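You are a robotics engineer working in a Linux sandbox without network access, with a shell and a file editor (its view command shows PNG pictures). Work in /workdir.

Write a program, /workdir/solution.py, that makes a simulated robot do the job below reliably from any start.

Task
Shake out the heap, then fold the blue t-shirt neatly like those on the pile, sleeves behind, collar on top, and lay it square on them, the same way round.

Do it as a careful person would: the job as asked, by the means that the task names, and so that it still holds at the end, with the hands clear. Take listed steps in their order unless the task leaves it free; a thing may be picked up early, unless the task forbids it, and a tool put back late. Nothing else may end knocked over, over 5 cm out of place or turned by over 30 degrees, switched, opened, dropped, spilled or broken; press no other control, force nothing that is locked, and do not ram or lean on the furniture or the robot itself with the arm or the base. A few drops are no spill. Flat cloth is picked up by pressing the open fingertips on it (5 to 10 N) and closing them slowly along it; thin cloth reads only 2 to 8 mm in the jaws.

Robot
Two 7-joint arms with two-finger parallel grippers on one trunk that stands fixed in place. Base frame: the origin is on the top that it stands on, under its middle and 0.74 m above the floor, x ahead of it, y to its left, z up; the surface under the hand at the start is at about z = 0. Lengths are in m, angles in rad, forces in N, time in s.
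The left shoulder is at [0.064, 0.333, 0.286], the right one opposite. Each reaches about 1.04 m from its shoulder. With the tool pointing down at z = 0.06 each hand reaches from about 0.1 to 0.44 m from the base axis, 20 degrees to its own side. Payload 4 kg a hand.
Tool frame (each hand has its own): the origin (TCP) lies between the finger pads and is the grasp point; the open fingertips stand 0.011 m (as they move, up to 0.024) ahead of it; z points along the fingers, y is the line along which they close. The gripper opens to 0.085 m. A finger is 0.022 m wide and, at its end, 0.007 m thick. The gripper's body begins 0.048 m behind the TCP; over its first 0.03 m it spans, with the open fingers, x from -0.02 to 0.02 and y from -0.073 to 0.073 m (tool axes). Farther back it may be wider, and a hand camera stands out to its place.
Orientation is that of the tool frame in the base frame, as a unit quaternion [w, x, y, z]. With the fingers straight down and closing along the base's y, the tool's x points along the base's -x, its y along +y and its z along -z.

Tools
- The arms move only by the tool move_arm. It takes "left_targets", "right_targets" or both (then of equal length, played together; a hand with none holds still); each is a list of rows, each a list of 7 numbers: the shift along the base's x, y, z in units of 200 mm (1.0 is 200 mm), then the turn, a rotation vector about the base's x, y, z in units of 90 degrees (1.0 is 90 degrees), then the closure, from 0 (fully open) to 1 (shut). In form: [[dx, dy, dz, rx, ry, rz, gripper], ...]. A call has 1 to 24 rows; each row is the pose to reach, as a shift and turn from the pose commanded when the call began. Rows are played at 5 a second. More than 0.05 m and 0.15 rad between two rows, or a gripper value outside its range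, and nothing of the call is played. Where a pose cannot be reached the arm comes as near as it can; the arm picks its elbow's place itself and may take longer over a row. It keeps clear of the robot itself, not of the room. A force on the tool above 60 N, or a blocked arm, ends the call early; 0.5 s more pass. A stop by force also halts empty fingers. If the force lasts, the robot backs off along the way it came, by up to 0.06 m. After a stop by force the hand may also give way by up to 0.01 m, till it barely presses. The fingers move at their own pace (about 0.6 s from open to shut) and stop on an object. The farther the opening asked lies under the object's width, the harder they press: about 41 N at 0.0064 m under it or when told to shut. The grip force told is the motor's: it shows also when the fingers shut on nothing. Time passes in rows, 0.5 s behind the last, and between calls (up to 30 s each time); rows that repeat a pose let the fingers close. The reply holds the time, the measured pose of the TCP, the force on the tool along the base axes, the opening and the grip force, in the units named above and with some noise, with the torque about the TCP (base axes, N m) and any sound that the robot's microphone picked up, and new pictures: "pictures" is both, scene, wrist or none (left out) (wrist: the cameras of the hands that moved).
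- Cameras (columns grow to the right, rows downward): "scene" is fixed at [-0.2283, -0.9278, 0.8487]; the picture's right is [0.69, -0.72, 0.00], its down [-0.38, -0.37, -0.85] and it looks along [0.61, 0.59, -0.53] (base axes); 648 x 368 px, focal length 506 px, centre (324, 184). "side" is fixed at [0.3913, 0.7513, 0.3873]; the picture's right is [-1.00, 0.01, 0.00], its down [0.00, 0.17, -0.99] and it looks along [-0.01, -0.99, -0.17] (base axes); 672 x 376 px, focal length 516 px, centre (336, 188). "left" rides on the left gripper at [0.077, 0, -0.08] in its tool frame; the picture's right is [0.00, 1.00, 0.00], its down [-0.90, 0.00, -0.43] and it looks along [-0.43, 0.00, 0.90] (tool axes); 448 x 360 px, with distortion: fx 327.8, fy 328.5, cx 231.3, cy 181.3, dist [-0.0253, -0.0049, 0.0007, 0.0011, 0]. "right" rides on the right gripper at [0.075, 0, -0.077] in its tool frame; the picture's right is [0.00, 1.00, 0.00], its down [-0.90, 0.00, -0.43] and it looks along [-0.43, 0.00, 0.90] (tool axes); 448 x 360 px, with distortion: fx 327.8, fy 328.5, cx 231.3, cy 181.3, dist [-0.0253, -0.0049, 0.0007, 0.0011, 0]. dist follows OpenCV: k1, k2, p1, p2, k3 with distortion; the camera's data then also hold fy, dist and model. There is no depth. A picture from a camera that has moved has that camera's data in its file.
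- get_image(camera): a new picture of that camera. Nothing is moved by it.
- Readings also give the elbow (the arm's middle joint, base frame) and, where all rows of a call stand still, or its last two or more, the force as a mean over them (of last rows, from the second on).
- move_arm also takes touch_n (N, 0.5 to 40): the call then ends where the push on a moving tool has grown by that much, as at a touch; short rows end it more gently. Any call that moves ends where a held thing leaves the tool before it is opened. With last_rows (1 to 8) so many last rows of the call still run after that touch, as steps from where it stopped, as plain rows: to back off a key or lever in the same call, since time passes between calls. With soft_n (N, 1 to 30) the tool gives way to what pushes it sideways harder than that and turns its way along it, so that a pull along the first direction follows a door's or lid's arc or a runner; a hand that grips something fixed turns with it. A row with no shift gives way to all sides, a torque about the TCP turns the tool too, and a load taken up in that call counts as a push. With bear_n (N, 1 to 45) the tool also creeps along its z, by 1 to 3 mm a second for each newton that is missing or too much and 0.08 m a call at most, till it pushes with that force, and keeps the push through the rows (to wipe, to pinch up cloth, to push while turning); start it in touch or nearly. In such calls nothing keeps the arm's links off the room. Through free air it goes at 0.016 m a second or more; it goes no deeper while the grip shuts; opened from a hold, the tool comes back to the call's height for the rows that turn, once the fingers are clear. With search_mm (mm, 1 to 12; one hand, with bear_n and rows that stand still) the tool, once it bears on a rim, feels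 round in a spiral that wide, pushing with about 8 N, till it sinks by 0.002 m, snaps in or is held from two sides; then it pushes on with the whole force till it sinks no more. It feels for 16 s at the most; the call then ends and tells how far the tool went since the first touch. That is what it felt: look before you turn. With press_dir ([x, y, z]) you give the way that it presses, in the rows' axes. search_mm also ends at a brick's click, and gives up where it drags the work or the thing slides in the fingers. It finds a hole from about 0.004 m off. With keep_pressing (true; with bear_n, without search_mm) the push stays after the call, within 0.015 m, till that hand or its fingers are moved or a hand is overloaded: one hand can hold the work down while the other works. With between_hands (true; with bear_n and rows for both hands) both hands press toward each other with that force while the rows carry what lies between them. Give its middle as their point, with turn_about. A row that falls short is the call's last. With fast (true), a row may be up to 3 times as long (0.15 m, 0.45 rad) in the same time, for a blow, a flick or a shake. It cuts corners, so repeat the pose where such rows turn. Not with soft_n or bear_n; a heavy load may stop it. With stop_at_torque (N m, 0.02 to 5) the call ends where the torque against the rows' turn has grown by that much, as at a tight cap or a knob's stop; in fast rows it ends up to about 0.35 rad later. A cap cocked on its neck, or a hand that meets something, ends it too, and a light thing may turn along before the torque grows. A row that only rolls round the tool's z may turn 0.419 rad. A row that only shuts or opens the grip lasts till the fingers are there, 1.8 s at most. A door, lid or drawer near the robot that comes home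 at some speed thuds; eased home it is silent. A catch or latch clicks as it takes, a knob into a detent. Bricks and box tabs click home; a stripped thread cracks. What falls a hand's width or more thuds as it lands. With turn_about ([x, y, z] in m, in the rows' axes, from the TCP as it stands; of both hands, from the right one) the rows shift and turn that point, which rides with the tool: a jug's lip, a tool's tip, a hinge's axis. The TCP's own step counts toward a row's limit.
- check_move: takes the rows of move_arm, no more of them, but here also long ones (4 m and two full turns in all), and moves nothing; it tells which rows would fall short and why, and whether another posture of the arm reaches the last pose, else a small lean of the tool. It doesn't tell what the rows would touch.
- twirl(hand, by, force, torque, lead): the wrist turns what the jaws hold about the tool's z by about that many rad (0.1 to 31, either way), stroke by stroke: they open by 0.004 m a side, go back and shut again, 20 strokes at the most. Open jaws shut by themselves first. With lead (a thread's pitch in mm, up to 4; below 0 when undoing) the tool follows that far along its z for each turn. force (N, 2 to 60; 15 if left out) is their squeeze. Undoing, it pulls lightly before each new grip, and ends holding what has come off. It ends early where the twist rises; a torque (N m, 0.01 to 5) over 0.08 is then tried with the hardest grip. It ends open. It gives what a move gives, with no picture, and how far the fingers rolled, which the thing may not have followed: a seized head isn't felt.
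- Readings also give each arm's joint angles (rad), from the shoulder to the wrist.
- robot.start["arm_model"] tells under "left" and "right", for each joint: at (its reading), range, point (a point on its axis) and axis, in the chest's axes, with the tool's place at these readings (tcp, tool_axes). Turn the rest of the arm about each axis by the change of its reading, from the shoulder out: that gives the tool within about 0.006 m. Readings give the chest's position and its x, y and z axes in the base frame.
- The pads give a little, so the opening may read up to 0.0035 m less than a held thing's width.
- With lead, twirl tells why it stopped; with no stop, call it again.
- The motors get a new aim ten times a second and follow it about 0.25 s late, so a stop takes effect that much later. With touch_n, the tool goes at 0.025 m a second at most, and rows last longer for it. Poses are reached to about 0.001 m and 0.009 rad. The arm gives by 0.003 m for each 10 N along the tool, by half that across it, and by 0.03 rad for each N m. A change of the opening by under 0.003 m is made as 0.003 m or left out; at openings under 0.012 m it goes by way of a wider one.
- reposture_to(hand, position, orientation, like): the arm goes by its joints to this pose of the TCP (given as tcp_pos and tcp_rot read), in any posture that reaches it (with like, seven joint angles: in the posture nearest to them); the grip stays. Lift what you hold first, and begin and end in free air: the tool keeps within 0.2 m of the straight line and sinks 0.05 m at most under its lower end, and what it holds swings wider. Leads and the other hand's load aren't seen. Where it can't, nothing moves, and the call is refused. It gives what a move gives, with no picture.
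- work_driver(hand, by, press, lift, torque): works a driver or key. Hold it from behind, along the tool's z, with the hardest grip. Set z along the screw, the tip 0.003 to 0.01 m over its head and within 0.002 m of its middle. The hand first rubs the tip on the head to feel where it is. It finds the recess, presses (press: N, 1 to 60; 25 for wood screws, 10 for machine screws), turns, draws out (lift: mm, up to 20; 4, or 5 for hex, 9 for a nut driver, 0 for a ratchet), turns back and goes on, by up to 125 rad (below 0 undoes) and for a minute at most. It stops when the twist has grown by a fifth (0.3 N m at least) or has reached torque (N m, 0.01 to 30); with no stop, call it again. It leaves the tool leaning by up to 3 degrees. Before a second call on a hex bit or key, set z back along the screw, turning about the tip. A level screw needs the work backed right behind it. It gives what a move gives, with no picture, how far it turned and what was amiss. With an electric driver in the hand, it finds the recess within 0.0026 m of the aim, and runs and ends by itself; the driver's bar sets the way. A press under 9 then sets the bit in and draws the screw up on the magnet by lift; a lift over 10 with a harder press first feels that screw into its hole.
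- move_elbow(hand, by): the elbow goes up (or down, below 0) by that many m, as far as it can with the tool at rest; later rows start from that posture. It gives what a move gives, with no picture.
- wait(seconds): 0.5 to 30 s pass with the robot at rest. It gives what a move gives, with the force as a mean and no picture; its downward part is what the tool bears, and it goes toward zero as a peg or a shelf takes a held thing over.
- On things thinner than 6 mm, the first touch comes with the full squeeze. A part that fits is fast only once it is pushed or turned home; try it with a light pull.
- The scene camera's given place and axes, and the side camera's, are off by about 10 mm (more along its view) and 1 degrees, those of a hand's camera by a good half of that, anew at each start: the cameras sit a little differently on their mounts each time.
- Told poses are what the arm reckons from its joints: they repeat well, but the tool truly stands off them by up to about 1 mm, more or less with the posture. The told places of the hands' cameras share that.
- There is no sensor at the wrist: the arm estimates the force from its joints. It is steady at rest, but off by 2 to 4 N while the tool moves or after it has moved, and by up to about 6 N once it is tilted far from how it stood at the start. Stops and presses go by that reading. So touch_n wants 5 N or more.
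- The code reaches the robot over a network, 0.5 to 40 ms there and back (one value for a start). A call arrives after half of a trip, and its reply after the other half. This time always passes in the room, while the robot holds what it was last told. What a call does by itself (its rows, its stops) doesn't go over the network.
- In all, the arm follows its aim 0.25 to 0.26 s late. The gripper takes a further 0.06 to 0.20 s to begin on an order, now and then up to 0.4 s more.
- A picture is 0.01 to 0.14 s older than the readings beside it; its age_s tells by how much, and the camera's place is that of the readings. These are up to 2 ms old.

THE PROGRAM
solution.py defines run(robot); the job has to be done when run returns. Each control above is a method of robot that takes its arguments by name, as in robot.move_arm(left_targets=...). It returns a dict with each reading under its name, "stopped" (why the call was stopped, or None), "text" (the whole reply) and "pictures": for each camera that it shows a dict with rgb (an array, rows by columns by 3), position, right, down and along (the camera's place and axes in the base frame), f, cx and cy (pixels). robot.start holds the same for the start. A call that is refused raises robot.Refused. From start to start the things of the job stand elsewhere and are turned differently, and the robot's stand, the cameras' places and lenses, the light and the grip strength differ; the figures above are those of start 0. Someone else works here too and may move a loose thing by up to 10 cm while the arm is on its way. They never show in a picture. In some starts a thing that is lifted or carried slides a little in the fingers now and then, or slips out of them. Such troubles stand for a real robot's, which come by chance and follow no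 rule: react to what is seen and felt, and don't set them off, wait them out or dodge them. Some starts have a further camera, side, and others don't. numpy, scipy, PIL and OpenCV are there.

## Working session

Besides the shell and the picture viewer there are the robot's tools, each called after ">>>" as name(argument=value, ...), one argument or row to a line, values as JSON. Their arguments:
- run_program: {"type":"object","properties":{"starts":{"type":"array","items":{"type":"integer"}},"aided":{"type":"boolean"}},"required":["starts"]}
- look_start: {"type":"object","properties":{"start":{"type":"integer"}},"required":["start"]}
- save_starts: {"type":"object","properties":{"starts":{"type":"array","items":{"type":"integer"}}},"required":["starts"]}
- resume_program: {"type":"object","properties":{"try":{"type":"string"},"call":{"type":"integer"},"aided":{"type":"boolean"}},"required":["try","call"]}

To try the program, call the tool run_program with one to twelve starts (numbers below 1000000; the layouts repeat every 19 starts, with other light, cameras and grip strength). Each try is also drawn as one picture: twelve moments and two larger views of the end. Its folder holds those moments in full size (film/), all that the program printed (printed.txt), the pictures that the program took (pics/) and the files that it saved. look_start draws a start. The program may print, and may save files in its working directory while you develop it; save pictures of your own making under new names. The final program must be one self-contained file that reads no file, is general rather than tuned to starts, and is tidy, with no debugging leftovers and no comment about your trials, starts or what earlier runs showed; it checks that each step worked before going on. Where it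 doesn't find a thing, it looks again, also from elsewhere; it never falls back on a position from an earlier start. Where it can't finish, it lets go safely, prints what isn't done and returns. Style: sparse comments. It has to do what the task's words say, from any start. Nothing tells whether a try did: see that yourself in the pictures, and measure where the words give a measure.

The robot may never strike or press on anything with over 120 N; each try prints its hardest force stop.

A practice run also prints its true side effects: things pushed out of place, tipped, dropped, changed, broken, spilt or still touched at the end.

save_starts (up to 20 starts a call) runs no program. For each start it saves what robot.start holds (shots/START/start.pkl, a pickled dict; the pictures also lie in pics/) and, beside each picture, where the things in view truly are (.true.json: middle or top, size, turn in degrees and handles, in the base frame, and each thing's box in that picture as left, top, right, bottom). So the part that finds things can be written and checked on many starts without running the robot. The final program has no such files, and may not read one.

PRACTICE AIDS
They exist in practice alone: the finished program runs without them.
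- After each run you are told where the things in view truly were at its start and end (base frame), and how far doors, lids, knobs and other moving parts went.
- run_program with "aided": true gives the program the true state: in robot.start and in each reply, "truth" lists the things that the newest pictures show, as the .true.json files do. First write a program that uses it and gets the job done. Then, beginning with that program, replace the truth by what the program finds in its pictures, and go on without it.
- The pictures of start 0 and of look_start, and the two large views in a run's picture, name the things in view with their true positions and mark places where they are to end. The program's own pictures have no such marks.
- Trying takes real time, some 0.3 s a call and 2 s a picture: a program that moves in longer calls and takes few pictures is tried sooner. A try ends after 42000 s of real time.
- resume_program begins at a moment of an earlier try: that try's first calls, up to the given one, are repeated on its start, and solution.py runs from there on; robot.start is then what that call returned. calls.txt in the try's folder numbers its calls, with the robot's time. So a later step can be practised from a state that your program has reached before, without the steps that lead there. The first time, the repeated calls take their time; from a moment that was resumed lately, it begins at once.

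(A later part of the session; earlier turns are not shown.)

```bash
cd /workdir; ls; wc -l src/* e5.py e5b.py fake.py show.py; cat mk.sh; cat src/00_head.py src/10_view.py
```

```text
e1.py
e2.py
e3.py
e4.py
e5.py
e5b.py
e6.py
fake.py
geo.py
kin.py
lib0.py
load.txt
mk.sh
mk0.sh
mont.py
pics
runs
shots
show.py
solution.py
src
start0
t1.py
t10.py
t2.py
t3.py
t4.py
t5.py
t6.py
t7.py
t8.py
t9.py
v
walls.pkl
   57 src/00_head.py
  134 src/10_view.py
  359 src/20_arms.py
   58 src/30_eye.py
   31 src/dev.py
   71 e5.py
   96 e5b.py
   64 fake.py
   28 show.py
  898 total
cat src/[0-3]*.py src/dev.py "$@" > solution.py
"""Shake out a heaped t-shirt, fold it and lay it on the pile."""
import itertools
from dataclasses import dataclass, replace

import cv2
import numpy as np
from scipy import ndimage, optimize
from scipy.spatial.transform import Rotation

HANDS = ('left', 'right')
DEG = np.pi / 180


class GiveUp(Exception):
    """The job cannot be finished."""


class Blocked(Exception):
    """A move cannot be planned, or was stopped on its way."""


def other(hand):
    return HANDS[1 - HANDS.index(hand)]


def unit(angle):
    return np.stack([np.cos(angle), np.sin(angle)], -1)


def across(v):
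    return np.stack([-v[..., 1], v[..., 0]], -1)


def bearing(v):
    return np.arctan2(v[..., 1], v[..., 0])


def wrap(angle):
    return (angle + np.pi) % (2 * np.pi) - np.pi


def length(v):
    return np.linalg.norm(v, axis=-1)


def direction(v):
    return v / np.maximum(length(v), 1e-9)[..., None]


def dot(a, b):
    return (a * b).sum(-1)


def at_height(xy, z):
    xy = np.asarray(xy, float)
    return np.concatenate([xy, np.broadcast_to(z, xy.shape[:-1])[..., None]], -1)


# ---------------------------------------------------------------- pictures

class Grid:
    """A raster over the table: columns along x, rows along y."""

    def __init__(self, low, high, cell):
        self.low, self.cell = np.asarray(low, float), cell
        self.shape = tuple(np.ceil((np.asarray(high) - low) / cell).astype(int)[::-1])
        rows, columns = np.indices(self.shape)
        self.xy = self.low + cell * np.stack([columns, rows], -1)

    @classmethod
    def around(cls, centre, radius, cell):
        return cls(np.asarray(centre) - radius, np.asarray(centre) + radius, cell)

    def pixel(self, xy):
        return (np.asarray(xy) - self.low) / self.cell

    def place(self, pixel):
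        return self.low + self.cell * np.asarray(pixel, float)

    def read(self, image, xy, outside=0.0):
        pixel = self.pixel(xy)
        flat = pixel.reshape(-1, 2).T[::-1]
        values = ndimage.map_coordinates(image, flat, output=float, order=1, cval=outside)
        return values.reshape(pixel.shape[:-1])

    def fill(self, *polygons):
        image = np.zeros(self.shape, np.uint8)
        for polygon in polygons:
            cv2.fillPoly(image, [np.round(self.pixel(polygon) * 8).astype(np.int32)], 1, shift=3)
        return image > 0

    def distance(self, mask):
        """Signed distance to the mask in metres, negative inside it."""
        outer, inner = (cv2.distanceTransform(m.astype(np.uint8), cv2.DIST_L2, 5) for m in (~mask, mask))
        return np.clip((outer - inner + np.where(mask, 0.5, -0.5)) * self.cell, -1, 1)


class View:
    """A picture with its camera."""

    def __init__(self, picture):
        self.rgb = np.asarray(picture['rgb'])
        self.told = (np.array(picture['position'], float),
                     np.array([picture[k] for k in ('right', 'down', 'along')], float))
        self.position, self.axes = self.told
        self.focal = np.array([picture['f'], picture.get('fy', picture['f'])])
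        self.centre = np.array([picture['cx'], picture['cy']])
        self.dist = np.array(picture.get('dist', np.zeros(5)), float)
        self.clear = np.ones(self.rgb.shape[:2], np.uint8)

    def correct(self, mount):
        """Apply a shift and turn of the camera on its mount."""
        position, axes = self.told
        self.position = position + mount[:3] @ axes
        self.axes = Rotation.from_rotvec(mount[3:6]).as_matrix() @ axes
        return self

    def project(self, points):
        local = (points - self.position) @ self.axes.T
        depth = np.maximum(local[..., 2], 1e-3)
        x, y = np.clip(local[..., 0] / depth, -1.5, 1.5), np.clip(local[..., 1] / depth, -1.5, 1.5)
        k1, k2, p1, p2, k3 = self.dist
        r2 = x * x + y * y
        scale = 1 + r2 * (k1 + r2 * (k2 + r2 * k3))
        bent = np.stack([x * scale + 2 * p1 * x * y + p2 * (r2 + 2 * x * x),
                         y * scale + p1 * (r2 + 2 * y * y) + 2 * p2 * x * y], -1)
        return np.where(local[..., 2:] > 0.01, bent * self.focal + self.centre, -1e3)

    def rays(self, pixels):
        flat = ((np.asarray(pixels, float) - self.centre) / self.focal).reshape(-1, 1, 2)
        ideal = cv2.undistortPoints(flat, np.eye(3), self.dist).reshape(np.shape(pixels))
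        return direction(at_height(ideal, 1.0) @ self.axes)

    def hide_fingers(self):
        """Mask the dark fingers that reach in from the lower edge."""
        rgb = cv2.GaussianBlur(self.rgb, (0, 0), 1).astype(float)
        level = np.percentile(rgb.max(-1), 75)
        dark = (rgb.max(-1) < 0.5 * level) & (rgb[..., 2] - rgb[..., 0] < 0.25 * rgb[..., 2] + 3)
        height, width = dark.shape
        dark[:int(0.55 * height)] = False
        for half in (slice(0, width // 2), slice(width // 2, width)):
            labels, _ = ndimage.label(cv2.morphologyEx(dark[:, half].astype(np.uint8), cv2.MORPH_OPEN,
                                                       np.ones((5, 5))))
            finger = np.isin(labels, labels[-1][labels[-1] > 0])
            if finger.any():
                hull = cv2.convexHull(np.argwhere(finger)[:, ::-1] + [half.start, 0])
                cv2.fillPoly(self.clear, [hull], 0)
        self.clear = cv2.erode(self.clear, np.ones((13, 13)))
        return self

    def hide_spheres(self, centres, radii):
        depths = (centres - self.position) @ self.axes[2]
        for pixel, depth, radius in zip(self.project(centres), depths, radii):
            if depth > radius:
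                size = self.focal[0] * radius / depth * np.hypot(1, length((pixel - self.centre) / self.focal))
                cv2.circle(self.clear, tuple(pixel.astype(int)), int(size) + 2, 0, -1)
        return self

    def from_above(self, grid, z=0.0):
        """The picture laid on the plane at height z, and where it is valid."""
        pixels = self.project(at_height(grid.xy, z)).astype(np.float32)
        image = cv2.remap(self.rgb, pixels, None, cv2.INTER_CUBIC, borderMode=cv2.BORDER_REPLICATE)
        return image.astype(np.float32), cv2.remap(self.clear, pixels, None, cv2.INTER_NEAREST) > 0


def blueness(rgb):
    return (0.5 * (rgb[..., 1] + rgb[..., 2]) - rgb[..., 0]) / (rgb.max(-1) + 12.0)


def find_wall(views, bases):
    """The wall as (normal, offset): the longest dark line in the table's plane."""
    grid = Grid((-0.5, -1.0), (1.1, 1.0), 0.003)
    angles = np.arange(0, 360, 0.5) * DEG
    votes = np.zeros((len(angles), 400))
    for view in views:
        image, valid = view.from_above(grid)
        shade = np.log(image.mean(-1) + 5)
        depth = cv2.morphologyEx(cv2.GaussianBlur(shade, (0, 0), 0.7), cv2.MORPH_BLACKHAT, np.ones((7, 7)))
        usable = cv2.erode((valid & (blueness(image) < 0.15)).astype(np.uint8), np.ones((7, 7))) > 0
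        line = usable & (depth > 0.06)
        weights, points = np.minimum(depth[line], 0.3), grid.xy[line]
        for k, normal in enumerate(unit(angles)):
            bins = np.clip(np.round(points @ normal / grid.cell).astype(int), 0, 399)
            votes[k] += np.bincount(bins, weights, 400)
    votes[:, [0, -1]] = 0
    votes = ndimage.gaussian_filter1d(votes, 2, axis=1)
    offsets = np.arange(400) * grid.cell
    votes[offsets < (unit(angles) @ bases.T).max(1, keepdims=True) + 0.06] = 0
    k, j = np.unravel_index(votes.argmax(), votes.shape)
    return (unit(angles[k]), offsets[j]) if votes[k, j] > 5 else None
```

```bash
cd /workdir; cat src/20_arms.py
```

```text
# ---------------------------------------------------------------- arms
# A pose is [x, y, z, yaw, pitch, roll, opening]. The place is that of the fingertips, yaw is the
# bearing of the camera's side of the hand, and pitch leans the wrist toward that side.

WIDEST = 0.085
HAND_SPHERES = np.array([
    [0, 0, -0.26, 0.047], [0, 0, -0.21, 0.047], [0, 0, -0.16, 0.047], [0.055, 0, -0.16, 0.033],
    [0, 0, -0.11, 0.042], [0.083, 0, -0.09, 0.028], [-0.05, 0, -0.1, 0.022],
    [0, 0.038, -0.06, 0.026], [0, -0.038, -0.06, 0.026], [0, 0.008, -0.005, 0.014], [0, -0.008, -0.005, 0.014]])
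SPREAD = np.array([0, 0, 0, 0, 0, 0, 0, 0.12, -0.12, 0.5, -0.5])
RADII = np.concatenate([[0.06, 0.065, 0.075, 0.065, 0.055, 0.055], HAND_SPHERES[:, 3]])
MARGIN = 0.012
TOLERABLE = 4.0
TILTS = np.vstack([[0, 0], 14 * DEG * unit(np.arange(4) * 90 * DEG), 28 * DEG * unit(np.arange(8) * 45 * DEG)])


def tip_length(opening):
    return 0.024 - 0.013 * (opening / WIDEST) ** 2.6


def tool_axes(pose):
    cy, cp, cr = np.moveaxis(np.cos(pose[..., 3:6]), -1, 0)
    sy, sp, sr = np.moveaxis(np.sin(pose[..., 3:6]), -1, 0)
    return np.stack([cy * cp, sy * cp, -sp,
                     sy * cr - cy * sp * sr, -sy * sp * sr - cy * cr, -cp * sr,
                     -cy * sp * cr - sy * sr, cy * sr - sy * sp * cr, -cp * cr], -1).reshape(cy.shape + (3, 3))


def tool_point(pose):
    return pose[..., :3] - tip_length(pose[..., 6:]) * tool_axes(pose)[..., 2, :]


def make_poses(xy, z, closing, lean=(0.0, 0.0), opening=0.0):
    """Poses whose jaws close along the bearing `closing`, the wrist leaning along the vector `lean`."""
    xy, lean = np.asarray(xy, float), np.asarray(lean, float)
    yaw = np.asarray(closing) + np.pi / 2
    parts = xy[..., 0], xy[..., 1], z, yaw, dot(lean, unit(yaw)), dot(lean, unit(np.asarray(closing))), opening
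    return np.stack(np.broadcast_arrays(*parts), -1)


def raised(pose, by, opening=None):
    pose = pose + np.multiply.outer(by, np.eye(7)[2])
    if opening is not None:
        pose[..., 6] = opening
    return pose


def efforts(path):
    """How many plain rows each step of a path takes."""
    turns = Rotation.from_matrix(tool_axes(path))
    return np.maximum(length(np.diff(tool_point(path), axis=0)) / 0.047, (turns[1:].inv() * turns[:-1]).magnitude() / 0.142)


def excess(value):
    return (np.maximum(value, 0) / 0.003) ** 2


def soften(strain):
    return 2 * np.sqrt(strain + 1) - 2


class Arm:
    """One arm, reckoned with its elbow up."""

    def __init__(self, start, hand):
        model = start['arm_model'][hand]
        points = np.array(model['point']) @ np.array(start['chest axes']) + start['chest position']
        self.base = points[0, :2]
        self.shoulder = np.append(self.base, points[1, 2])
        self.upper, self.fore = length(points[3] - points[1]), length(points[5] - points[3])
        self.hand = length(np.array(model['tcp']) - model['point'][5])
        self.sense = np.sign(model['axis'][0][2])
        self.limits = np.array(model['range'])[:, 1]

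    def skeleton(self, pose):
        axes = tool_axes(pose)
        tcp = pose[..., :3] - tip_length(pose[..., 6:]) * axes[..., 2, :]
        wrist = tcp - self.hand * axes[..., 2, :]
        span = length(wrist - self.shoulder)[..., None]
        along = (wrist - self.shoulder) / span
        out = np.minimum((span ** 2 + self.upper ** 2 - self.fore ** 2) / (2 * span), self.upper)
        up = direction(np.eye(3)[2] - along * along[..., 2:])
        return axes, tcp, wrist, self.shoulder + out * along + np.sqrt(self.upper ** 2 - out ** 2) * up

    def azimuth(self, pose):
        return bearing(self.skeleton(pose)[2][..., :2] - self.base)

    def body(self, pose):
        """Centres of the spheres that cover the arm, and how far it is beyond its joints' limits."""
        axes, tcp, wrist, elbow = self.skeleton(pose)
        local = HAND_SPHERES[:, :3] + (SPREAD * pose[..., 6:])[..., None] * np.eye(3)[1]
        links = [elbow + k * (self.shoulder - elbow) for k in (0.55, 0.25)] + \
                [elbow + k * (wrist - elbow) for k in (0, 0.33, 0.66, 1)]
        centres = np.concatenate([np.stack(links, -2), tcp[..., None, :] + local @ axes], -2)
        span, azimuth = length(wrist - self.shoulder), bearing(wrist[..., :2] - self.base)
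        bend = np.arccos(np.clip(dot(direction(wrist - elbow), axes[..., 2, :]), -1, 1))
        beyond = (0.262 - span, span - (self.upper + self.fore - 0.02), 0.16 - length(wrist[..., :2] - self.base),
                  0.1 * (bend - self.limits[5] + 0.1), 0.1 * (np.abs(azimuth) - self.limits[0] + 0.04),
                  0.1 * (np.abs(pose[..., 3] - azimuth) - self.limits[6] + 0.25))
        return centres, sum(map(excess, beyond))

    def joints(self, pose):
        axes, _, wrist, elbow = self.skeleton(pose)
        azimuth = self.azimuth(pose)
        slopes = [np.arctan2(v[:2] @ unit(azimuth), v[2]) for v in (elbow - self.shoulder, wrist - elbow, axes[2])]
        return np.array([self.sense * azimuth, slopes[0], 0, wrap(slopes[1] - slopes[0]), 0,
                         wrap(slopes[2] - slopes[1]), self.sense * (pose[3] - azimuth)])

    def untwisted(self, poses):
        return poses - np.eye(7)[3] * 2 * np.pi * np.round(np.mean(poses[..., 3] - self.azimuth(poses)) / (2 * np.pi))

    def swing(self, start, end, shares):
        """Poses between two others, round the arm's base."""
        poses = start + shares[:, None] * (end - start)
        ends = np.array([start[:2], end[:2]]) - self.base
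        azimuths = self.azimuth(np.array([start, end]))
        angles = np.interp(shares, (0, 1), azimuths + wrap(bearing(ends) - azimuths))
        poses[:, :2] = self.base + np.interp(shares, (0, 1), length(ends))[:, None] * unit(angles)
        return poses


@dataclass
class Plan:
    paths: np.ndarray
    hands: tuple
    strain: float
    cost: float

    @property
    def feasible(self):
        return self.strain < TOLERABLE

    def part(self, frames):
        return {hand: self.paths[HANDS.index(hand), frames] for hand in self.hands}


class Planner:
    """Keeps the arms off the wall, the things on the table and each other."""

    def __init__(self, start):
        self.arms = {hand: Arm(start, hand) for hand in HANDS}
        self.wall = None
        # Upright cylinders [x, y, radius, top]: the arms' columns, then the mast between them.
        self.posts = np.array([[*arm.base, 0.05, 0.34] for arm in self.arms.values()] +
                              [[0, 0, 0.052, 0.06], [0.045, 0, 0.04, 0.11], [-0.025, 0, 0.04, 0.25], [-0.085, 0, 0.055, 1.0]])
        self.rest = {}

    def alone(self, hand, poses):
        centres, strain = self.arms[hand].body(poses)
        radii = RADII + MARGIN
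        strain = strain + excess(centres[..., :2] @ self.wall[0] + radii - self.wall[1]).sum(-1)
        strain = strain + excess(RADII[6:-2] + 0.005 - centres[..., 6:-2, 2]).sum(-1)
        x, y, z = np.moveaxis(centres[..., 5:, None, :], -1, 0)
        beside = np.hypot(x - self.posts[:, 0], y - self.posts[:, 1]) - self.posts[:, 2]
        gaps = np.maximum(beside, z - self.posts[:, 3]).min(-1)
        return centres, strain + excess(radii[5:] - gaps).sum(-1)

    def together(self, paths):
        (left, first), (right, second) = (self.alone(hand, path) for hand, path in zip(HANDS, paths))
        squares = dot(left, left)[..., None] + dot(right, right)[..., None, :] - 2 * left @ np.swapaxes(right, -1, -2)
        gaps = np.sqrt(np.maximum(squares, 0)) - RADII - RADII[:, None]
        return first + second + excess(MARGIN + 0.008 - gaps).sum((-1, -2))

    def relax(self, paths, slack, hands, stiffness=4.0):
        """Bend both arms' paths, as far as their slack allows, till they keep clear."""
        free = np.argwhere(slack.any(1))
        probes = np.zeros((2, len(free) + 1, 1, 7))
        probes[free[:, 0], np.arange(len(free)) + 1, 0, free[:, 1]] = 1e-5
        scale = slack / np.maximum(slack.max(1, keepdims=True), 1e-9)

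        def cost(flat):
            bends = flat.reshape(slack.shape)
            strains = self.together((paths + bends * slack)[:, None] + probes)
            slope = np.zeros(slack.shape)
            slope[free[:, 0], :, free[:, 1]] = (strains[1:] - strains[0]) / 1e-5
            steps = np.diff(bends * scale, axis=1)
            slope = slope * slack + 2 * bends - 2 * stiffness * scale * np.diff(steps, axis=1, prepend=0, append=0)
            return strains[0].sum() + (bends ** 2).sum() + stiffness * (steps ** 2).sum(), slope.ravel()

        result = optimize.minimize(cost, np.zeros(slack.size), jac=True, method='L-BFGS-B',
                                   options=dict(maxfun=90, ftol=1e-4))
        paths = paths + result.x.reshape(slack.shape) * slack
        return Plan(paths, tuple(hands), self.together(paths).max(), result.fun / paths.shape[1])

    def grips(self, hand, track):
        """The two ways round in which a hand can follow a track."""
        flipped = track * [1, 1, 1, 1, -1, -1, 1] + np.eye(7)[3] * np.pi
        return np.array([self.arms[hand].untwisted(poses) for poses in (track, flipped)])

    def sketch(self, tracks, hands=None):
        """Ways to share one or two tracks between the hands, as (rough cost, paths, hands), best first."""
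        frames = np.arange(len(tracks[0]))
        tilts = np.zeros((len(TILTS), 1, len(frames), 7))
        tilts[..., 4:6] = TILTS[:, None, None]
        tilts[:, :, 0, 5] = 0
        ways = {}
        for hand in hands or HANDS:
            poses = np.concatenate([self.grips(hand, track) for track in tracks])
            price = dot(tilts, tilts) / (12 * DEG) ** 2
            best = (soften(self.alone(hand, poses + tilts)[1]) + price).argmin(0)
            ways[hand] = list(zip(poses, poses + tilts[best, 0, frames], price[best, 0, frames].mean(1)))
        options = []
        for chosen in [hands] if hands else itertools.permutations(HANDS, len(tracks)):
            lists = [ways[hand][2 * chosen.index(hand):][:2] if hand in chosen else
                     [(np.tile(self.rest[hand], (len(frames), 1)),) * 2 + (0,)] for hand in HANDS]
            options += [(*map(np.array, zip(*pair)), chosen) for pair in itertools.product(*lists)]
        strains = soften(self.together(np.stack([option[1] for option in options], 1))).mean(1)
        return sorted(((strain + prices.sum(), paths, chosen)
                       for strain, (paths, _, prices, chosen) in zip(strains, options)), key=lambda option: option[0])

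    def plan(self, tracks, hands=None, tries=3):
        """Paths along one or two tracks, which begin at a pinch."""
        plans = []
        for _, paths, chosen in self.sketch(tracks, hands)[:tries]:
            slack = np.zeros(paths.shape)
            for hand in chosen:
                slack[HANDS.index(hand), :, 3:6] = 12 * DEG
                slack[HANDS.index(hand), 0, 3:6] = 8 * DEG, 10 * DEG, 0
            plans.append(self.relax(paths, slack, chosen))
            if plans[-1].cost < 0.3:
                break
        return min(plans, key=lambda plan: plan.cost)

    def route(self, starts, ends):
        """A way through free air for both hands, at once or one after the other."""
        rows = max(efforts(self.arms[hand].swing(start, end, np.linspace(0, 1, 7))).sum()
                   for hand, start, end in zip(HANDS, starts, ends))
        plans, given = [], self.together(np.stack([starts, ends], 1)).max()
        for delays in ((0, 0), (0, 1), (1, 0)):
            clock = np.linspace(0, 1 + max(delays), int(rows * (1 + max(delays))) + 4)
            paths = np.array([self.arms[hand].swing(start, end, np.clip(clock - delay, 0, 1))
                              for hand, start, end, delay in zip(HANDS, starts, ends, delays)])
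            paths[:, 1:-1, 2] = np.maximum(paths[:, 1:-1, 2], np.minimum(
                0.2, np.minimum(starts[:, 2:3] + 0.04 * np.arange(1, len(clock) - 1),
                                ends[:, 2:3] + 0.04 * np.arange(len(clock) - 2, 0, -1))))
            slack = np.zeros(paths.shape)
            slack[:, 1:-1, :6] = 0.08, 0.08, 0.015, 0.5, 0.3, 0.3
            plans.append(self.relax(paths, slack, HANDS, stiffness=25.0))
            if plans[-1].strain < TOLERABLE + given:
                break
        plan = min(plans, key=lambda plan: plan.strain)
        if plan.strain > 4 * TOLERABLE + given:
            raise Blocked('no free way')
        return plan

    def choose_rests(self, work):
        """Poses in which each hand waits, clear of the work."""
        for hand, arm in self.arms.items():
            toward = bearing(work - arm.base)
            turn, radius, z, pitch = (a.ravel() for a in np.meshgrid(
                np.arange(-70, 71, 10) * DEG, (0.2, 0.25, 0.3), (0.22, 0.3, 0.38), (-0.3, 0, 0.3)))
            xy = arm.base + radius[:, None] * unit(toward + turn)
            poses = np.column_stack([xy, z, toward + turn, pitch, 0 * z, 0 * z])
            centres, strain = self.alone(hand, poses)
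            nearness = np.maximum(0.42 - length(centres[..., :2] - work).min(-1), 0)
            room = np.maximum((centres[..., :2] @ self.wall[0] + RADII).max(-1) + 0.05 - self.wall[1], 0)
            between = np.maximum(0.4 - length(xy - self.arms[other(hand)].base), 0)
            self.rest[hand] = poses[np.argmin(strain + 30 * (nearness + room + between) + np.abs(turn) + np.abs(pitch))]


class Body:
    """Drives the robot and keeps the poses that it was last told."""

    def __init__(self, robot):
        self.robot, self.reading = robot, robot.start
        self.planner = Planner(robot.start)
        self.pose = {}
        for hand, arm in self.planner.arms.items():
            yaw = bearing(robot.start[hand + '_tcp_pos'][:2] - arm.base) + arm.sense * robot.start[hand + '_joint angles'][6]
            self.pose[hand] = self.measured(hand, yaw, self.width(hand))

    def width(self, hand):
        return float(np.clip(self.reading[hand + '_grip_width'], 0, WIDEST))

    def measured(self, hand, near_yaw, opening):
        turn = Rotation.from_quat(np.roll(self.reading[hand + '_tcp_rot'], -1))
        tips = self.reading[hand + '_tcp_pos'] + turn.apply([0, 0, tip_length(opening)])
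        yaw, pitch, roll = (turn * Rotation.from_euler('x', np.pi)).as_euler('ZYX')
        return np.array([*tips, near_yaw + wrap(yaw - near_yaw), pitch, roll, opening])

    def play(self, paths, fast=False, **options):
        """Move hands through poses, together; tell why they stopped, if they did."""
        paths = {hand: np.vstack([self.pose[hand], path]) for hand, path in paths.items()}
        counts = np.ceil(np.max([efforts(path) for path in paths.values()], 0) / (3 if fast else 1) + 1e-6).astype(int)
        clock = np.concatenate([k + np.arange(1, n + 1) / n for k, n in enumerate(counts)])
        rows = {hand: np.column_stack([np.interp(clock, np.arange(len(path)), c) for c in path.T])
                for hand, path in paths.items()}
        if fast:
            options['fast'] = True
        for first in range(0, len(clock), 24):
            batch = {hand: poses[first:first + 24] for hand, poses in rows.items()}
            self.reading = self.robot.move_arm(**{hand + '_targets': self.targets(hand, poses)
                                                  for hand, poses in batch.items()}, **options)
            trouble = self.reading['stopped'] or ('out of reach' if 'out of reach' in self.reading['text'] else None)
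            for hand, poses in batch.items():
                self.pose[hand] = self.measured(hand, poses[-1, 3], poses[-1, 6]) if trouble else poses[-1]
            if trouble:
                return trouble
        return None

    def targets(self, hand, poses):
        turns = Rotation.from_matrix(np.swapaxes(tool_axes(poses), 1, 2) @ tool_axes(self.pose[hand]))
        return np.column_stack([(tool_point(poses) - tool_point(self.pose[hand])) / 0.2,
                                turns.as_rotvec() / (np.pi / 2), np.clip(1 - poses[:, 6] / WIDEST, 0, 1)]).tolist()

    def move(self, paths, **options):
        trouble = self.play(paths, **options)
        if trouble:
            raise Blocked(trouble)

    def travel(self, goals):
        """Go through free air; a hand with no goal goes to its rest."""
        starts = np.array([self.pose[hand] for hand in HANDS])
        ends = np.array([goals.get(hand, self.planner.rest[hand]) for hand in HANDS])
        self.move(self.planner.route(starts, ends).part(slice(1, None)))
        for hand in HANDS:
            self.straighten(hand)

    def straighten(self, hand):
        """Bring an elbow that has drifted aside back up."""
        arm, pose = self.planner.arms[hand], self.pose[hand]
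        joints = arm.joints(pose)
        if np.abs(joints - self.reading[hand + '_joint angles'])[[0, 2]].max() > 0.6:
            quaternion = np.roll(Rotation.from_matrix(tool_axes(pose).T).as_quat(), 1)
            self.reading = self.robot.reposture_to(hand=hand, position=tool_point(pose).tolist(),
                                                   orientation=quaternion.tolist(), like=joints.tolist())
        elif length(arm.skeleton(pose)[3] - self.reading[hand + '_elbow']) > 0.045:
            self.reading = self.robot.move_elbow(hand=hand, by=0.1)

    def pinch(self, plan, press=None):
        """Come down on the cloth and close the fingers along it; tell what each hand then holds."""
        first, second = plan.part(0), plan.part(1)
        for hand in plan.hands:
            second[hand][3:6] = first[hand][3:6]
            for pose in first[hand], second[hand]:
                pose[2] += 0.009 * abs(np.sin(pose[4]))
        self.travel({hand: raised(pose, 0.11) for hand, pose in first.items()})
        if press:
            self.move({hand: raised(pose, 0.03) for hand, pose in first.items()})
            self.play({hand: raised(pose, np.array([0.02, 0.01, -0.002])) for hand, pose in first.items()}, touch_n=press)
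            for hand in plan.hands:
                first[hand][2] = second[hand][2] = self.pose[hand][2]
        else:
            self.move({hand: raised(pose, np.array([0.018, 0])) for hand, pose in first.items()})
        self.move({hand: np.linspace(first[hand], second[hand], self.closing_rows + 1)[1:] for hand in plan.hands})
        return [self.width(hand) for hand in plan.hands]

    closing_rows = 3

    def let_go(self, hands, opening):
        """Open the fingers and draw back along them."""
        self.move({hand: raised(self.pose[hand], 0.002 + opening / 2 * abs(np.sin(self.pose[hand][5])), opening) for hand in hands})
        paths = {}
        for hand in hands:
            clear = self.pose[hand] - np.append(0.03 * tool_axes(self.pose[hand])[2], np.zeros(4))
            paths[hand] = raised(clear, np.array([0.015, 0.06]))
        self.move(paths)
```

```bash
cd /workdir; cat src/30_eye.py src/dev.py e5.py e5b.py
```

```text
# ---------------------------------------------------------------- looking

class Eye:
    """The right hand's camera."""

    def __init__(self, body):
        self.body, self.mount = body, np.zeros(6)
        self.lens = View(body.robot.start['pictures']['right'])
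        axes = tool_axes(body.pose['right'])
        self.offset = axes @ (self.lens.position - tool_point(body.pose['right']))
        self.turn = self.lens.axes @ axes.T

    def snap(self):
        view = View(self.body.robot.get_image(camera='right')['pictures']['right']).correct(self.mount)
        return view.hide_fingers().hide_spheres(self.body.planner.arms['left'].body(self.body.pose['left'])[0], RADII)

    def vantages(self, target, heights):
        """Poses within reach from which the target lies ahead of the fingers."""
        planner = self.body.planner
        yaw, pitch, roll, z, aim = (a.ravel() for a in np.meshgrid(
            np.arange(-180, 180, 15) * DEG, (-0.3, -0.1, 0.1, 0.3), (-0.25, 0, 0.25), heights, (0.1, 0.3)))
        poses = np.column_stack([0 * z, 0 * z, z, yaw, pitch, roll, z * 0 + WIDEST])
        ray = np.einsum('nj,nji->ni', at_height(np.column_stack([0 * aim, -aim]), 1.0) @ self.turn, tool_axes(poses))
        camera = tool_point(poses) + self.offset @ tool_axes(poses)
        poses[:, :2] = target - (camera - ray * (camera[:, 2:] / ray[:, 2:]))[:, :2]
        azimuth = planner.arms['right'].azimuth(poses)
        poses[:, 3] = azimuth + wrap(yaw - azimuth)
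        strain = planner.together((planner.rest['left'], poses))
        usable = strain < strain.min() + 0.5
        return poses[usable], -direction(ray)[usable, 2]

    def sees(self, poses, points):
        axes = tool_axes(poses)
        camera = tool_point(poses) + self.offset @ axes
        local = (at_height(points, 0.0) - camera[:, None]) @ np.swapaxes(self.turn @ axes, 1, 2)
        x, y = np.moveaxis(local[..., :2] / np.maximum(local[..., 2:], 1e-3), -1, 0)
        return (np.abs(x) < 0.62) & (y > -0.51) & ((y < 0.06) | (np.abs(x) < 0.19) & (y < 0.4))

    def look(self, points, heights=(0.36, 0.44), most=3, least=1):
        """Pictures that together show all the points."""
        poses, steepness = self.vantages(points.mean(0), heights)
        seen, open_points, views = self.sees(poses, points), np.ones(len(points)), []
        novelty = np.ones(len(poses))
        while len(views) < most and (len(views) < least or open_points.any()):
            way = np.abs(poses[:, 3] - self.body.pose['right'][3])
            k = np.argmax((seen @ (open_points + 0.3)) / len(points) + 0.8 * steepness - 0.02 * way - 0.2 * poses[:, 2] + 0.3 * novelty)
            self.body.travel({'right': poses[k]})
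            views.append(self.snap())
            open_points *= ~seen[k]
            novelty = np.minimum(novelty, np.abs(wrap(poses[:, 3] - poses[k, 3])) / 2)
        return views


def disc(centre, radius):
    points = Grid.around(centre, radius, radius / 6).xy.reshape(-1, 2) + radius / 12
    return points[length(points - centre) < radius]


import os, time, pickle
SID = int(os.environ.get('SID') or os.getcwd().split('start')[-1].split('_')[0])
np.set_printoptions(precision=3, suppress=True, linewidth=250)
def log(*a): print(*a, file=open('log.txt', 'a'))
class Spy:
    def __init__(s, robot):
        s.robot, s.start, s.Refused, s.t, s.shots, s.last, s.n, s.name = robot, robot.start, robot.Refused, 0, [], robot.start, 0, ''
        s.planner = Planner(robot.start); s.calls = []
    def __getattr__(s, name):
        def call(**kw):
            t = time.time()
            try: r = getattr(s.robot, name)(**kw)
            except s.Refused as e:
                log('REFUSED', name, e); raise
            s.n += 1
            if name == 'get_image':
                s.shots.append(dict(cam=kw['camera'], name=s.name, pic=r['pictures'][kw['camera']], truth=r.get('truth'), read=s.last, n=s.n))
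                pickle.dump(s.shots, open('log.pkl', 'wb')); return r
            if name == 'check_move':
                log('check', r['text']); return r
            s.last = {k: v for k, v in r.items() if k != 'pictures'}
            s.calls.append((name, kw, s.last)); pickle.dump(s.calls, open('calls.pkl', 'wb'))
            rows = len(kw.get('left_targets') or kw.get('right_targets') or [])
            out = []
            for h in HANDS:
                if h + '_targets' in kw or kw.get('hand') == h:
                    out.append('| %s %s F%s w%.4f q%s' % (h[0], np.array(r[h + '_tcp_pos']), np.round(r[h + '_contact_force']).astype(int), r[h + '_grip_width'], np.round(r[h + '_joint angles'], 1)))
            log('#%d t=%.1f %s r%d %.1fs/%.0f' % (s.n, r['time_s'], name[:9], rows, r['time_s'] - s.t, time.time() - t), *[k for k in kw if k in ('fast', 'touch_n')], *out, r['stopped'] or '',
                *[l for l in r['text'].split('\n') if not l.startswith(('left_', 'right_', 'chest', 'time', 'left joints allow', 'right joints allow'))])
            s.t = r['time_s']; return r
        return call
HALF, LONG = 0.143, 0.385
A=np.array
@dataclass
class Frame:
    hem: np.ndarray
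    axis: np.ndarray
    def at(self,u,v): return self.hem+np.multiply.outer(u,across(self.axis))+np.multiply.outer(v,self.axis)
def hang_tracks(points, inwards, closings, opening, end, heading, span, drop, lead=0.04, z=-0.001):
    """Lift by two points, shake, lay down while going along heading; points[0] ends on heading's left."""
    shut=points+inwards*opening/2
    chord=shut[0]-shut[1]; a0=bearing(chord); turn=wrap(bearing(across(heading))-a0)
    start=end-heading*(drop+lead); top=drop+.07
    s=A([0,.12,.4,.7,1,1,1,1,1,1,1])
    back=A([drop+lead]*7+[.45*drop,.025,0,0])[:len(s)]
    mids=shut.mean(0)+s[:,None]*(start-shut.mean(0))+np.outer(drop+lead-back,heading)
    zs=A([0.05,.14,.6*top+.05,.9*top,top,top-.08,drop+.025,.55*drop,.05,.012,.012])
    halves=(length(chord)+s*(span-length(chord)))[:,None]/2*unit(a0+s*turn)
    tracks=[]
    for k,sign in enumerate((1,-1)):
        rest=wrap(2*(bearing(heading)-closings[k]-turn))/2
        tracks.append(np.vstack([make_poses([points[k],shut[k]],z,closings[k],opening=A([opening,0])),
            make_poses(mids+sign*halves,zs,closings[k]+s*(turn+rest))[:-1]]))
    return tracks
def fold_track(point,line,inward,closing,opening,shift,tilt,height,z0=-.001,z1=.012,short=.012,n=7,tilt0=0,aside=0):
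    shut=point+shift; d=(line-shut)@inward; t=np.linspace(0,1,n)[1:]
    xy=shut+np.outer((d-short/2)*(1-np.cos(np.pi*t)),inward)
    return np.vstack([make_poses([point,shut],z0,closing,inward*tilt0+aside,A([opening,0])),
        make_poses(xy,z1*t+height*d*np.sin(np.pi*t),closing,np.outer(tilt0+(tilt-tilt0)*t,inward)+aside)])
def side_tracks(F,sg,corner,sleeve,mode='perp',w=.03,tilt=20,fh=.08,fs=.085,tilt0=0):
    o=sg*across(F.axis); perp=mode=='perp'; ins=.012 if perp else .006
    c=bearing(o if perp else F.axis); sh=-o*w/2*perp
    return [fold_track(p,F.at(sg*f,0),-o,c,w,sh,tilt*DEG,.7,tilt0=tilt0*DEG) for p,f in((corner-o*ins+F.axis*(.018 if perp else .025),fh),(sleeve-o*(ins+.012)-F.axis*.012,fs))]
def half_tracks(F,L,over=0,w=.04,tilt=15):
    d=-F.axis if over else F.axis; v=L-.025 if over else .013
    return [fold_track(F.at(u,v),F.at(0,L/2),d,bearing(d),w,d*w/2,tilt*DEG,.65,.001,.022,(0 if over else .01)+.005,10,aside=np.sign(u)*across(F.axis)*10*DEG) for u in(.063,-.063)]
def carry_track(arm,p,i,w,fin,d,z=.047):
    """grasp at p, the rest lies along i; ends at fin having moved along d"""
    c=bearing(i); a=np.vstack([make_poses([p,p],.002,c,opening=A([w,0])),make_poses([p+i*.03,p+i*.09],A([.08,.24]),c)])
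    b=make_poses([fin-d*.16,fin-d*.09,fin-d*.02,fin],A([.24,.15,z+.03,z]),0.)
    daz=arm.azimuth(b[0])-arm.azimuth(a[-1]); b[:,3]=a[-1,3]+daz+wrap(bearing(d)-c-daz)
    n=int(efforts(arm.swing(a[-1],b[0],np.linspace(0,1,7))).sum())+2
    return np.vstack([a,arm.swing(a[-1],b[0],np.linspace(0,1,n)[1:-1]),b])
OUTLINE=A([[s*u,v] for s in(1,-1) for u,v in((0,0),(.07,0),(HALF,0),(HALF,.07),(HALF,.14),(.165,.205),(.205,.275),(.125,.35),(.05,.385),(0,.38),(.07,.1),(.07,.25))])
def room(P,pile,xy):
    """distance of table points from anything in the way"""
    n,o=P.wall; t=across(n); c,e=pile
    q=np.abs(np.stack([(xy-c)@e,(xy-c)@across(e)],-1))-[.1,.09]
    known=np.vstack([P.posts[:3,:2],c]); 
    return np.min([o-xy@n,(length(xy[...,None,:]-P.posts[:3,:2])-P.posts[:3,2]).min(-1),length(np.maximum(q,0))-.012,
        xy@n-(known@n).min()+.04,xy@t-(known@t).min()+.08,(known@t).max()+.08-xy@t],0)
def hem_tracks(F0,sg,F,w=.03,lead=.04,corners=None):
    pts=F0.at(A([sg,-sg])*(HALF-.015),A([.013,.013])) if corners is None else corners
    return hang_tracks(pts,A([F0.axis]*2),[bearing(F0.axis)]*2,w,F.at(0,.018),-F.axis,length(pts[0]-pts[1])+.005,.365,lead)
def fold_cost(P,pile,F,limit=1e9):
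    cost=(np.maximum(.035-room(P,pile,F.at(*OUTLINE.T)),0).max()/.012)**2
    for make,idx in [(lambda:hem_tracks(F,-1,F),[6,9,11])]+[(lambda sg=sg:side_tracks(F,sg,F.at(sg*HALF,0),F.at(sg*.205,.275)),[0,4,7]) for sg in(1,-1)]+[(lambda:half_tracks(F,LONG),[0,5,10])]:
        if cost>limit: break
        cost+=P.sketch([t[idx] for t in make()])[0][0]
    return cost
def best_places(P,pile):
    res=[]
    C=Grid((0,-.4),(.6,.4),.04).xy.reshape(-1,2); C=C[room(P,pile,C)>.14]
    for a in np.arange(0,360,15)*DEG:
        best=(40,None)
        for c in sorted(C,key=lambda c:length(c-[.32,0])):
            F=Frame(c-unit(a)*LONG/2,unit(a))
            if room(P,pile,F.at(*OUTLINE.T)).min()<-.005: continue
            k=fold_cost(P,pile,F,best[0])
            if k<best[0]: best=k,F
        if best[1]: res.append(best)
    return sorted(res,key=lambda r:r[0])
DRY='SID' in os.environ
def first_place(P,pile,pts,cl,finals,face=None):
    res=[]; C=Grid((0,-.4),(.6,.4),.04).xy.reshape(-1,2); C=C[room(P,pile,C)>.13]
    out=A([[s*u,v] for s in(1,-1) for u,v in((0,0),(HALF,0),(HALF,.1),(HALF,.2),(.2,.27),(.1,.28),(0,.28))])
    for a in np.arange(0,360,20)*DEG:
        Fs=[Frame(c-unit(a)*.14,unit(a)) for c in C]; rs=A([room(P,pile,F.at(*out.T)).min() for F in Fs])
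        for k in np.argsort(-rs)[:4]:
            for sg in ([face] if face else (1,-1)):
                F=Fs[k]; tr=hang_tracks(pts[::sg],np.zeros((2,2)),cl[::sg],.04,F.at(0,.27),F.axis,.42,.27,.02)
                res.append((P.sketch([t[[0,4,6,9,11]] for t in tr])[0][0]+(max(.035-rs[k],0)/.012)**2,F,sg,tr))
    res.sort(key=lambda r:r[0]); best=(1e9,)
    for c,F,sg,tr in res[:25]:
        for c2,F2 in finals[:8]:
            if c+c2<best[0]:
                k=c+c2+P.sketch([t[[0,4,6,9,11]] for t in hem_tracks(F,sg,F2)])[0][0]
                if k<best[0]: best=k,F,sg,tr,F2
    return best
class Exp:
    def __init__(s,robot):
        s.r=Spy(robot); s.b=Body(s.r); s.P=s.b.planner; s.eye=Eye(s.b)
        s.P.wall=find_wall([View(robot.start['pictures'][h]).hide_fingers() for h in HANDS],s.P.posts[:2,:2])
        s.P.choose_rests(A([.33,-.05]))
    def truth(s,name='blue t-shirt'):
        for T in [l['truth'] for l in s.r.shots[::-1]]+[s.r.start['truth']]:
            c=[t for t in T or [] if t['name']==name]
            if c: return max(c,key=lambda t:t['centre'][2])
    def side(s,name):
        s.r.name=name
        for c in('scene','side'):
            if c in s.r.start['pictures']: s.r.get_image(camera=c)
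    def look(s,name,c,r,**k):
        s.r.name=name; s.eye.look(disc(c,r),**k); s.side(name); t=s.truth()
        log('LOOK',name,A(t['own_corners']).tolist(),t['neck'],t['lies_open'],t['top_z'])
    def plan(s,name,tracks,**k):
        p=s.P.plan(tracks,**k); log('PLAN',name,p.hands,'cost %.1f strain %.1f'%(p.cost,p.strain),'pitch',(p.paths[:,0,4]/DEG).round()); return p
    def hang(s,name,tracks,w,rel='drop',fling=False):
        p=s.plan(name,tracks); b=s.b; b.pinch(p)
        b.move(p.part(slice(2,7))); b.move(p.part([7,6,7,6,6]),fast=True); s.side(name+'hang')
        if fling: b.move(p.part(slice(8,11)),fast=True); b.move(p.part([11]))
        else: b.move(p.part(slice(8,None)))
        if rel=='spread':
            d=A([*direction(p.paths[0,11,:2]-p.paths[0,9,:2])*w/4,0,0,0,0,w/2]); G={h:raised(b.pose[h],-.011) for h in HANDS}
            b.move({h:[G[h],G[h]+d,G[h]+2*d] for h in HANDS}); b.move({h:raised(b.pose[h],.09) for h in HANDS})
        else: b.let_go(HANDS,.035)
    def fold(s,name,tracks,w=.025,**k):
        p=s.plan(name,tracks,**k); b=s.b; b.pinch(p); b.move(p.part(slice(2,None))); s.side(name+'held'); b.let_go(HANDS,w)
    def frame(s,F):
        if DRY: return F,F.at(A([-HALF,HALF]),A([0,0])),F.at(A([-.205,.205]),A([.275,.275])),LONG
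        t=s.truth(); C=A(t['own_corners'])[:,:2]; m=C[:2].mean(0); n=A(t['neck'])[:2]
        return Frame(m,direction(n-m)),C[[1,0]],C[[3,2]],length(n-m)+.008
V={#  rows face  hem(lead,w,rel,fling)        side a(mode,w,tilt,fh,fs,tilt0)    side b                      half(over,w,tilt) transfer
 190:(3,-1,(.01,.03,'drop',0),  ('perp',.03,0,.085), ('perp',.03,35,.085),(0,.04,0), ('collar',.06)),
 209:(1,-1,(.06,.03,'spread',0),('par',.04,0,.085),  ('par',.04,45,.085), (0,.04,25),('fold',.05)),
 228:(2,-1,(.06,.03,'drop',1),  ('perp',.04,35,.075),('par',.03,30,.075), (1,.04,0), ('fold',.05)),
 247:(3, 1,(.02,.04,'spread',0),('par',.04,30,.075,.085,-25), ('perp',.025,20,.075),(1,.04,25),('collar',.05)),
 266:(2, 1,(.04,.025,'drop',0), ('perp',.025,35,.075),('perp',.02,20,.075),(0,.03,25),('fold',.07)),
 285:(3,-1,(.002,.03),          ('perp',.03,35,.08), ('par',.04,35,.08),  (1,.05,20), ('fold',.06)),
 304:(3,-1,(.0045,.03),         ('par',.04,35,.08),  ('perp',.03,35,.08), (0,.04,20), ('collar',.08)),
 194:(3,None,(.03,.03,'drop',0),('perp',.03,20,.068),('perp',.04,20,.068),(0,.05,20),('collar',.045)),
 213:(2,None,(.03,.03,'drop',1),('par',.05,30,.07),  ('par',.025,30,.07), (0,.04,25), ('fold',.06)),
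 197:(3,None,(.03,.03,'spread',0),('par',.03,45,.075),('par',.03,0,.075), (1,.03,30), ('fold',.04)),
 192:(3,None,(.03,.03,'drop',0),('par',.04,25,.075), ('par',.04,25,.075), (0,.04,15), ('collar',.06)),
 191:(3,None,(.03,.03,'drop',0),('perp',.03,25,.075),('perp',.03,25,.075),(0,.04,15), ('fold',.05))}
def run(robot):
    e=Exp(robot); b=e.b; P=e.P; b.closing_rows,face,s2,sa,sb,hf,tr=V[SID]
    if not e.truth('folded blue t-shirt'): e.look('pile',A([.35,-.4]),.15)
    p=e.truth('folded blue t-shirt'); pile=A(p['centre'][:2]),unit((p['yaw']+90)*DEG)
    finals=best_places(P,pile); t=e.truth(); C=A(t['own_corners'])[:,:2]
    rot=bearing(C[3]-C[2])-bearing(A([.475-.518,-.155+.349])); tf=lambda q:C[2]+(q[0]-.518)*unit(rot)+(q[1]+.349)*across(unit(rot))
    cost,F1,sg,tracks,F=first_place(P,pile,A([tf((.465,-.158)),tf((.518,-.343))]),A([22*DEG,0])+rot,finals,face)
    log('cost',cost,F1,sg,F); P.choose_rests(F.at(0,LONG/2))
    e.hang('s1',tracks,.04); e.look('s1',F1.at(0,.14),.2,most=2)
    if DRY: hem=F1.at(A([sg,-sg])*HALF,A([0,0])); F0=F1
    else: F0,hem,sl,L=e.frame(F1)
    ax=across(direction(hem[1]-hem[0]))*sg; F0=Frame(hem.mean(0),ax); ch=direction(hem[0]-hem[1])
    if len(s2)==2:
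        z,w=s2; n=F0.at(0,.17) if DRY else A(e.truth()['neck'][:2])
        e.fold('flap',[fold_track(n+ax*.012+k*ch*.1,n+ax*.095,ax,bearing(ax),w,ax*w/2,15*DEG,.7,z0=z) for k in(1,-1)])
        e.look('flap',F0.at(0,.19),.22,most=2)
        if DRY or e.truth()['lies_open']<.8 or 1:
            if not DRY: hem=e.frame(F1)[1]
            s2=(.03,.03,'drop',0)
    e.hang('s2',hem_tracks(F0,sg,F,s2[1],s2[0],hem+ax*.013-np.outer([1,-1],ch)*.015),*s2[1:]); e.look('s2',F.at(0,.19),.22,most=2)
    F,hem,sl,L=e.frame(F)
    if not DRY and e.truth()['lies_open']<.7: return
    for k,(sg,par) in enumerate(((-1,sa),(1,sb))):
        if k and not DRY: _,hem,sl,_=e.frame(F)
        e.fold('side%d'%k,side_tracks(F,sg,hem[k],sl[k],*par)); e.look('side%d'%k,F.at(0,.19),.2,most=1)
    over=hf[0]; e.fold('half',half_tracks(F,L,*hf),.03); e.look('half',F.at(0,.1 if over else .29),.12,heights=(.25,.3),most=1)
    collar,fold=(F.hem,F.at(0,L/2+.005)) if over else (F.at(0,L),F.at(0,L/2-.005))
    p,q=(collar,fold) if tr[0]=='collar' else (fold,collar)
    i=direction(q-p); ins=.03 if tr[0]=='collar' else .018; w=tr[1]; d=pile[1]*(1 if tr[0]=='collar' else -1)
    pl=e.plan('carry',[carry_track(P.arms['right'],p+i*ins,i,w,pile[0]+d*(.095-ins-w/4),d)],hands=('right',))
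    b.pinch(pl,press=9); b.move(pl.part(slice(2,4))); e.side('carry'); b.move(pl.part(slice(4,None))); b.let_go(['right'],.06)
    e.look('end',pile[0],.12,heights=(.25,.3),most=2,least=2)
Body.move = Body.play
```

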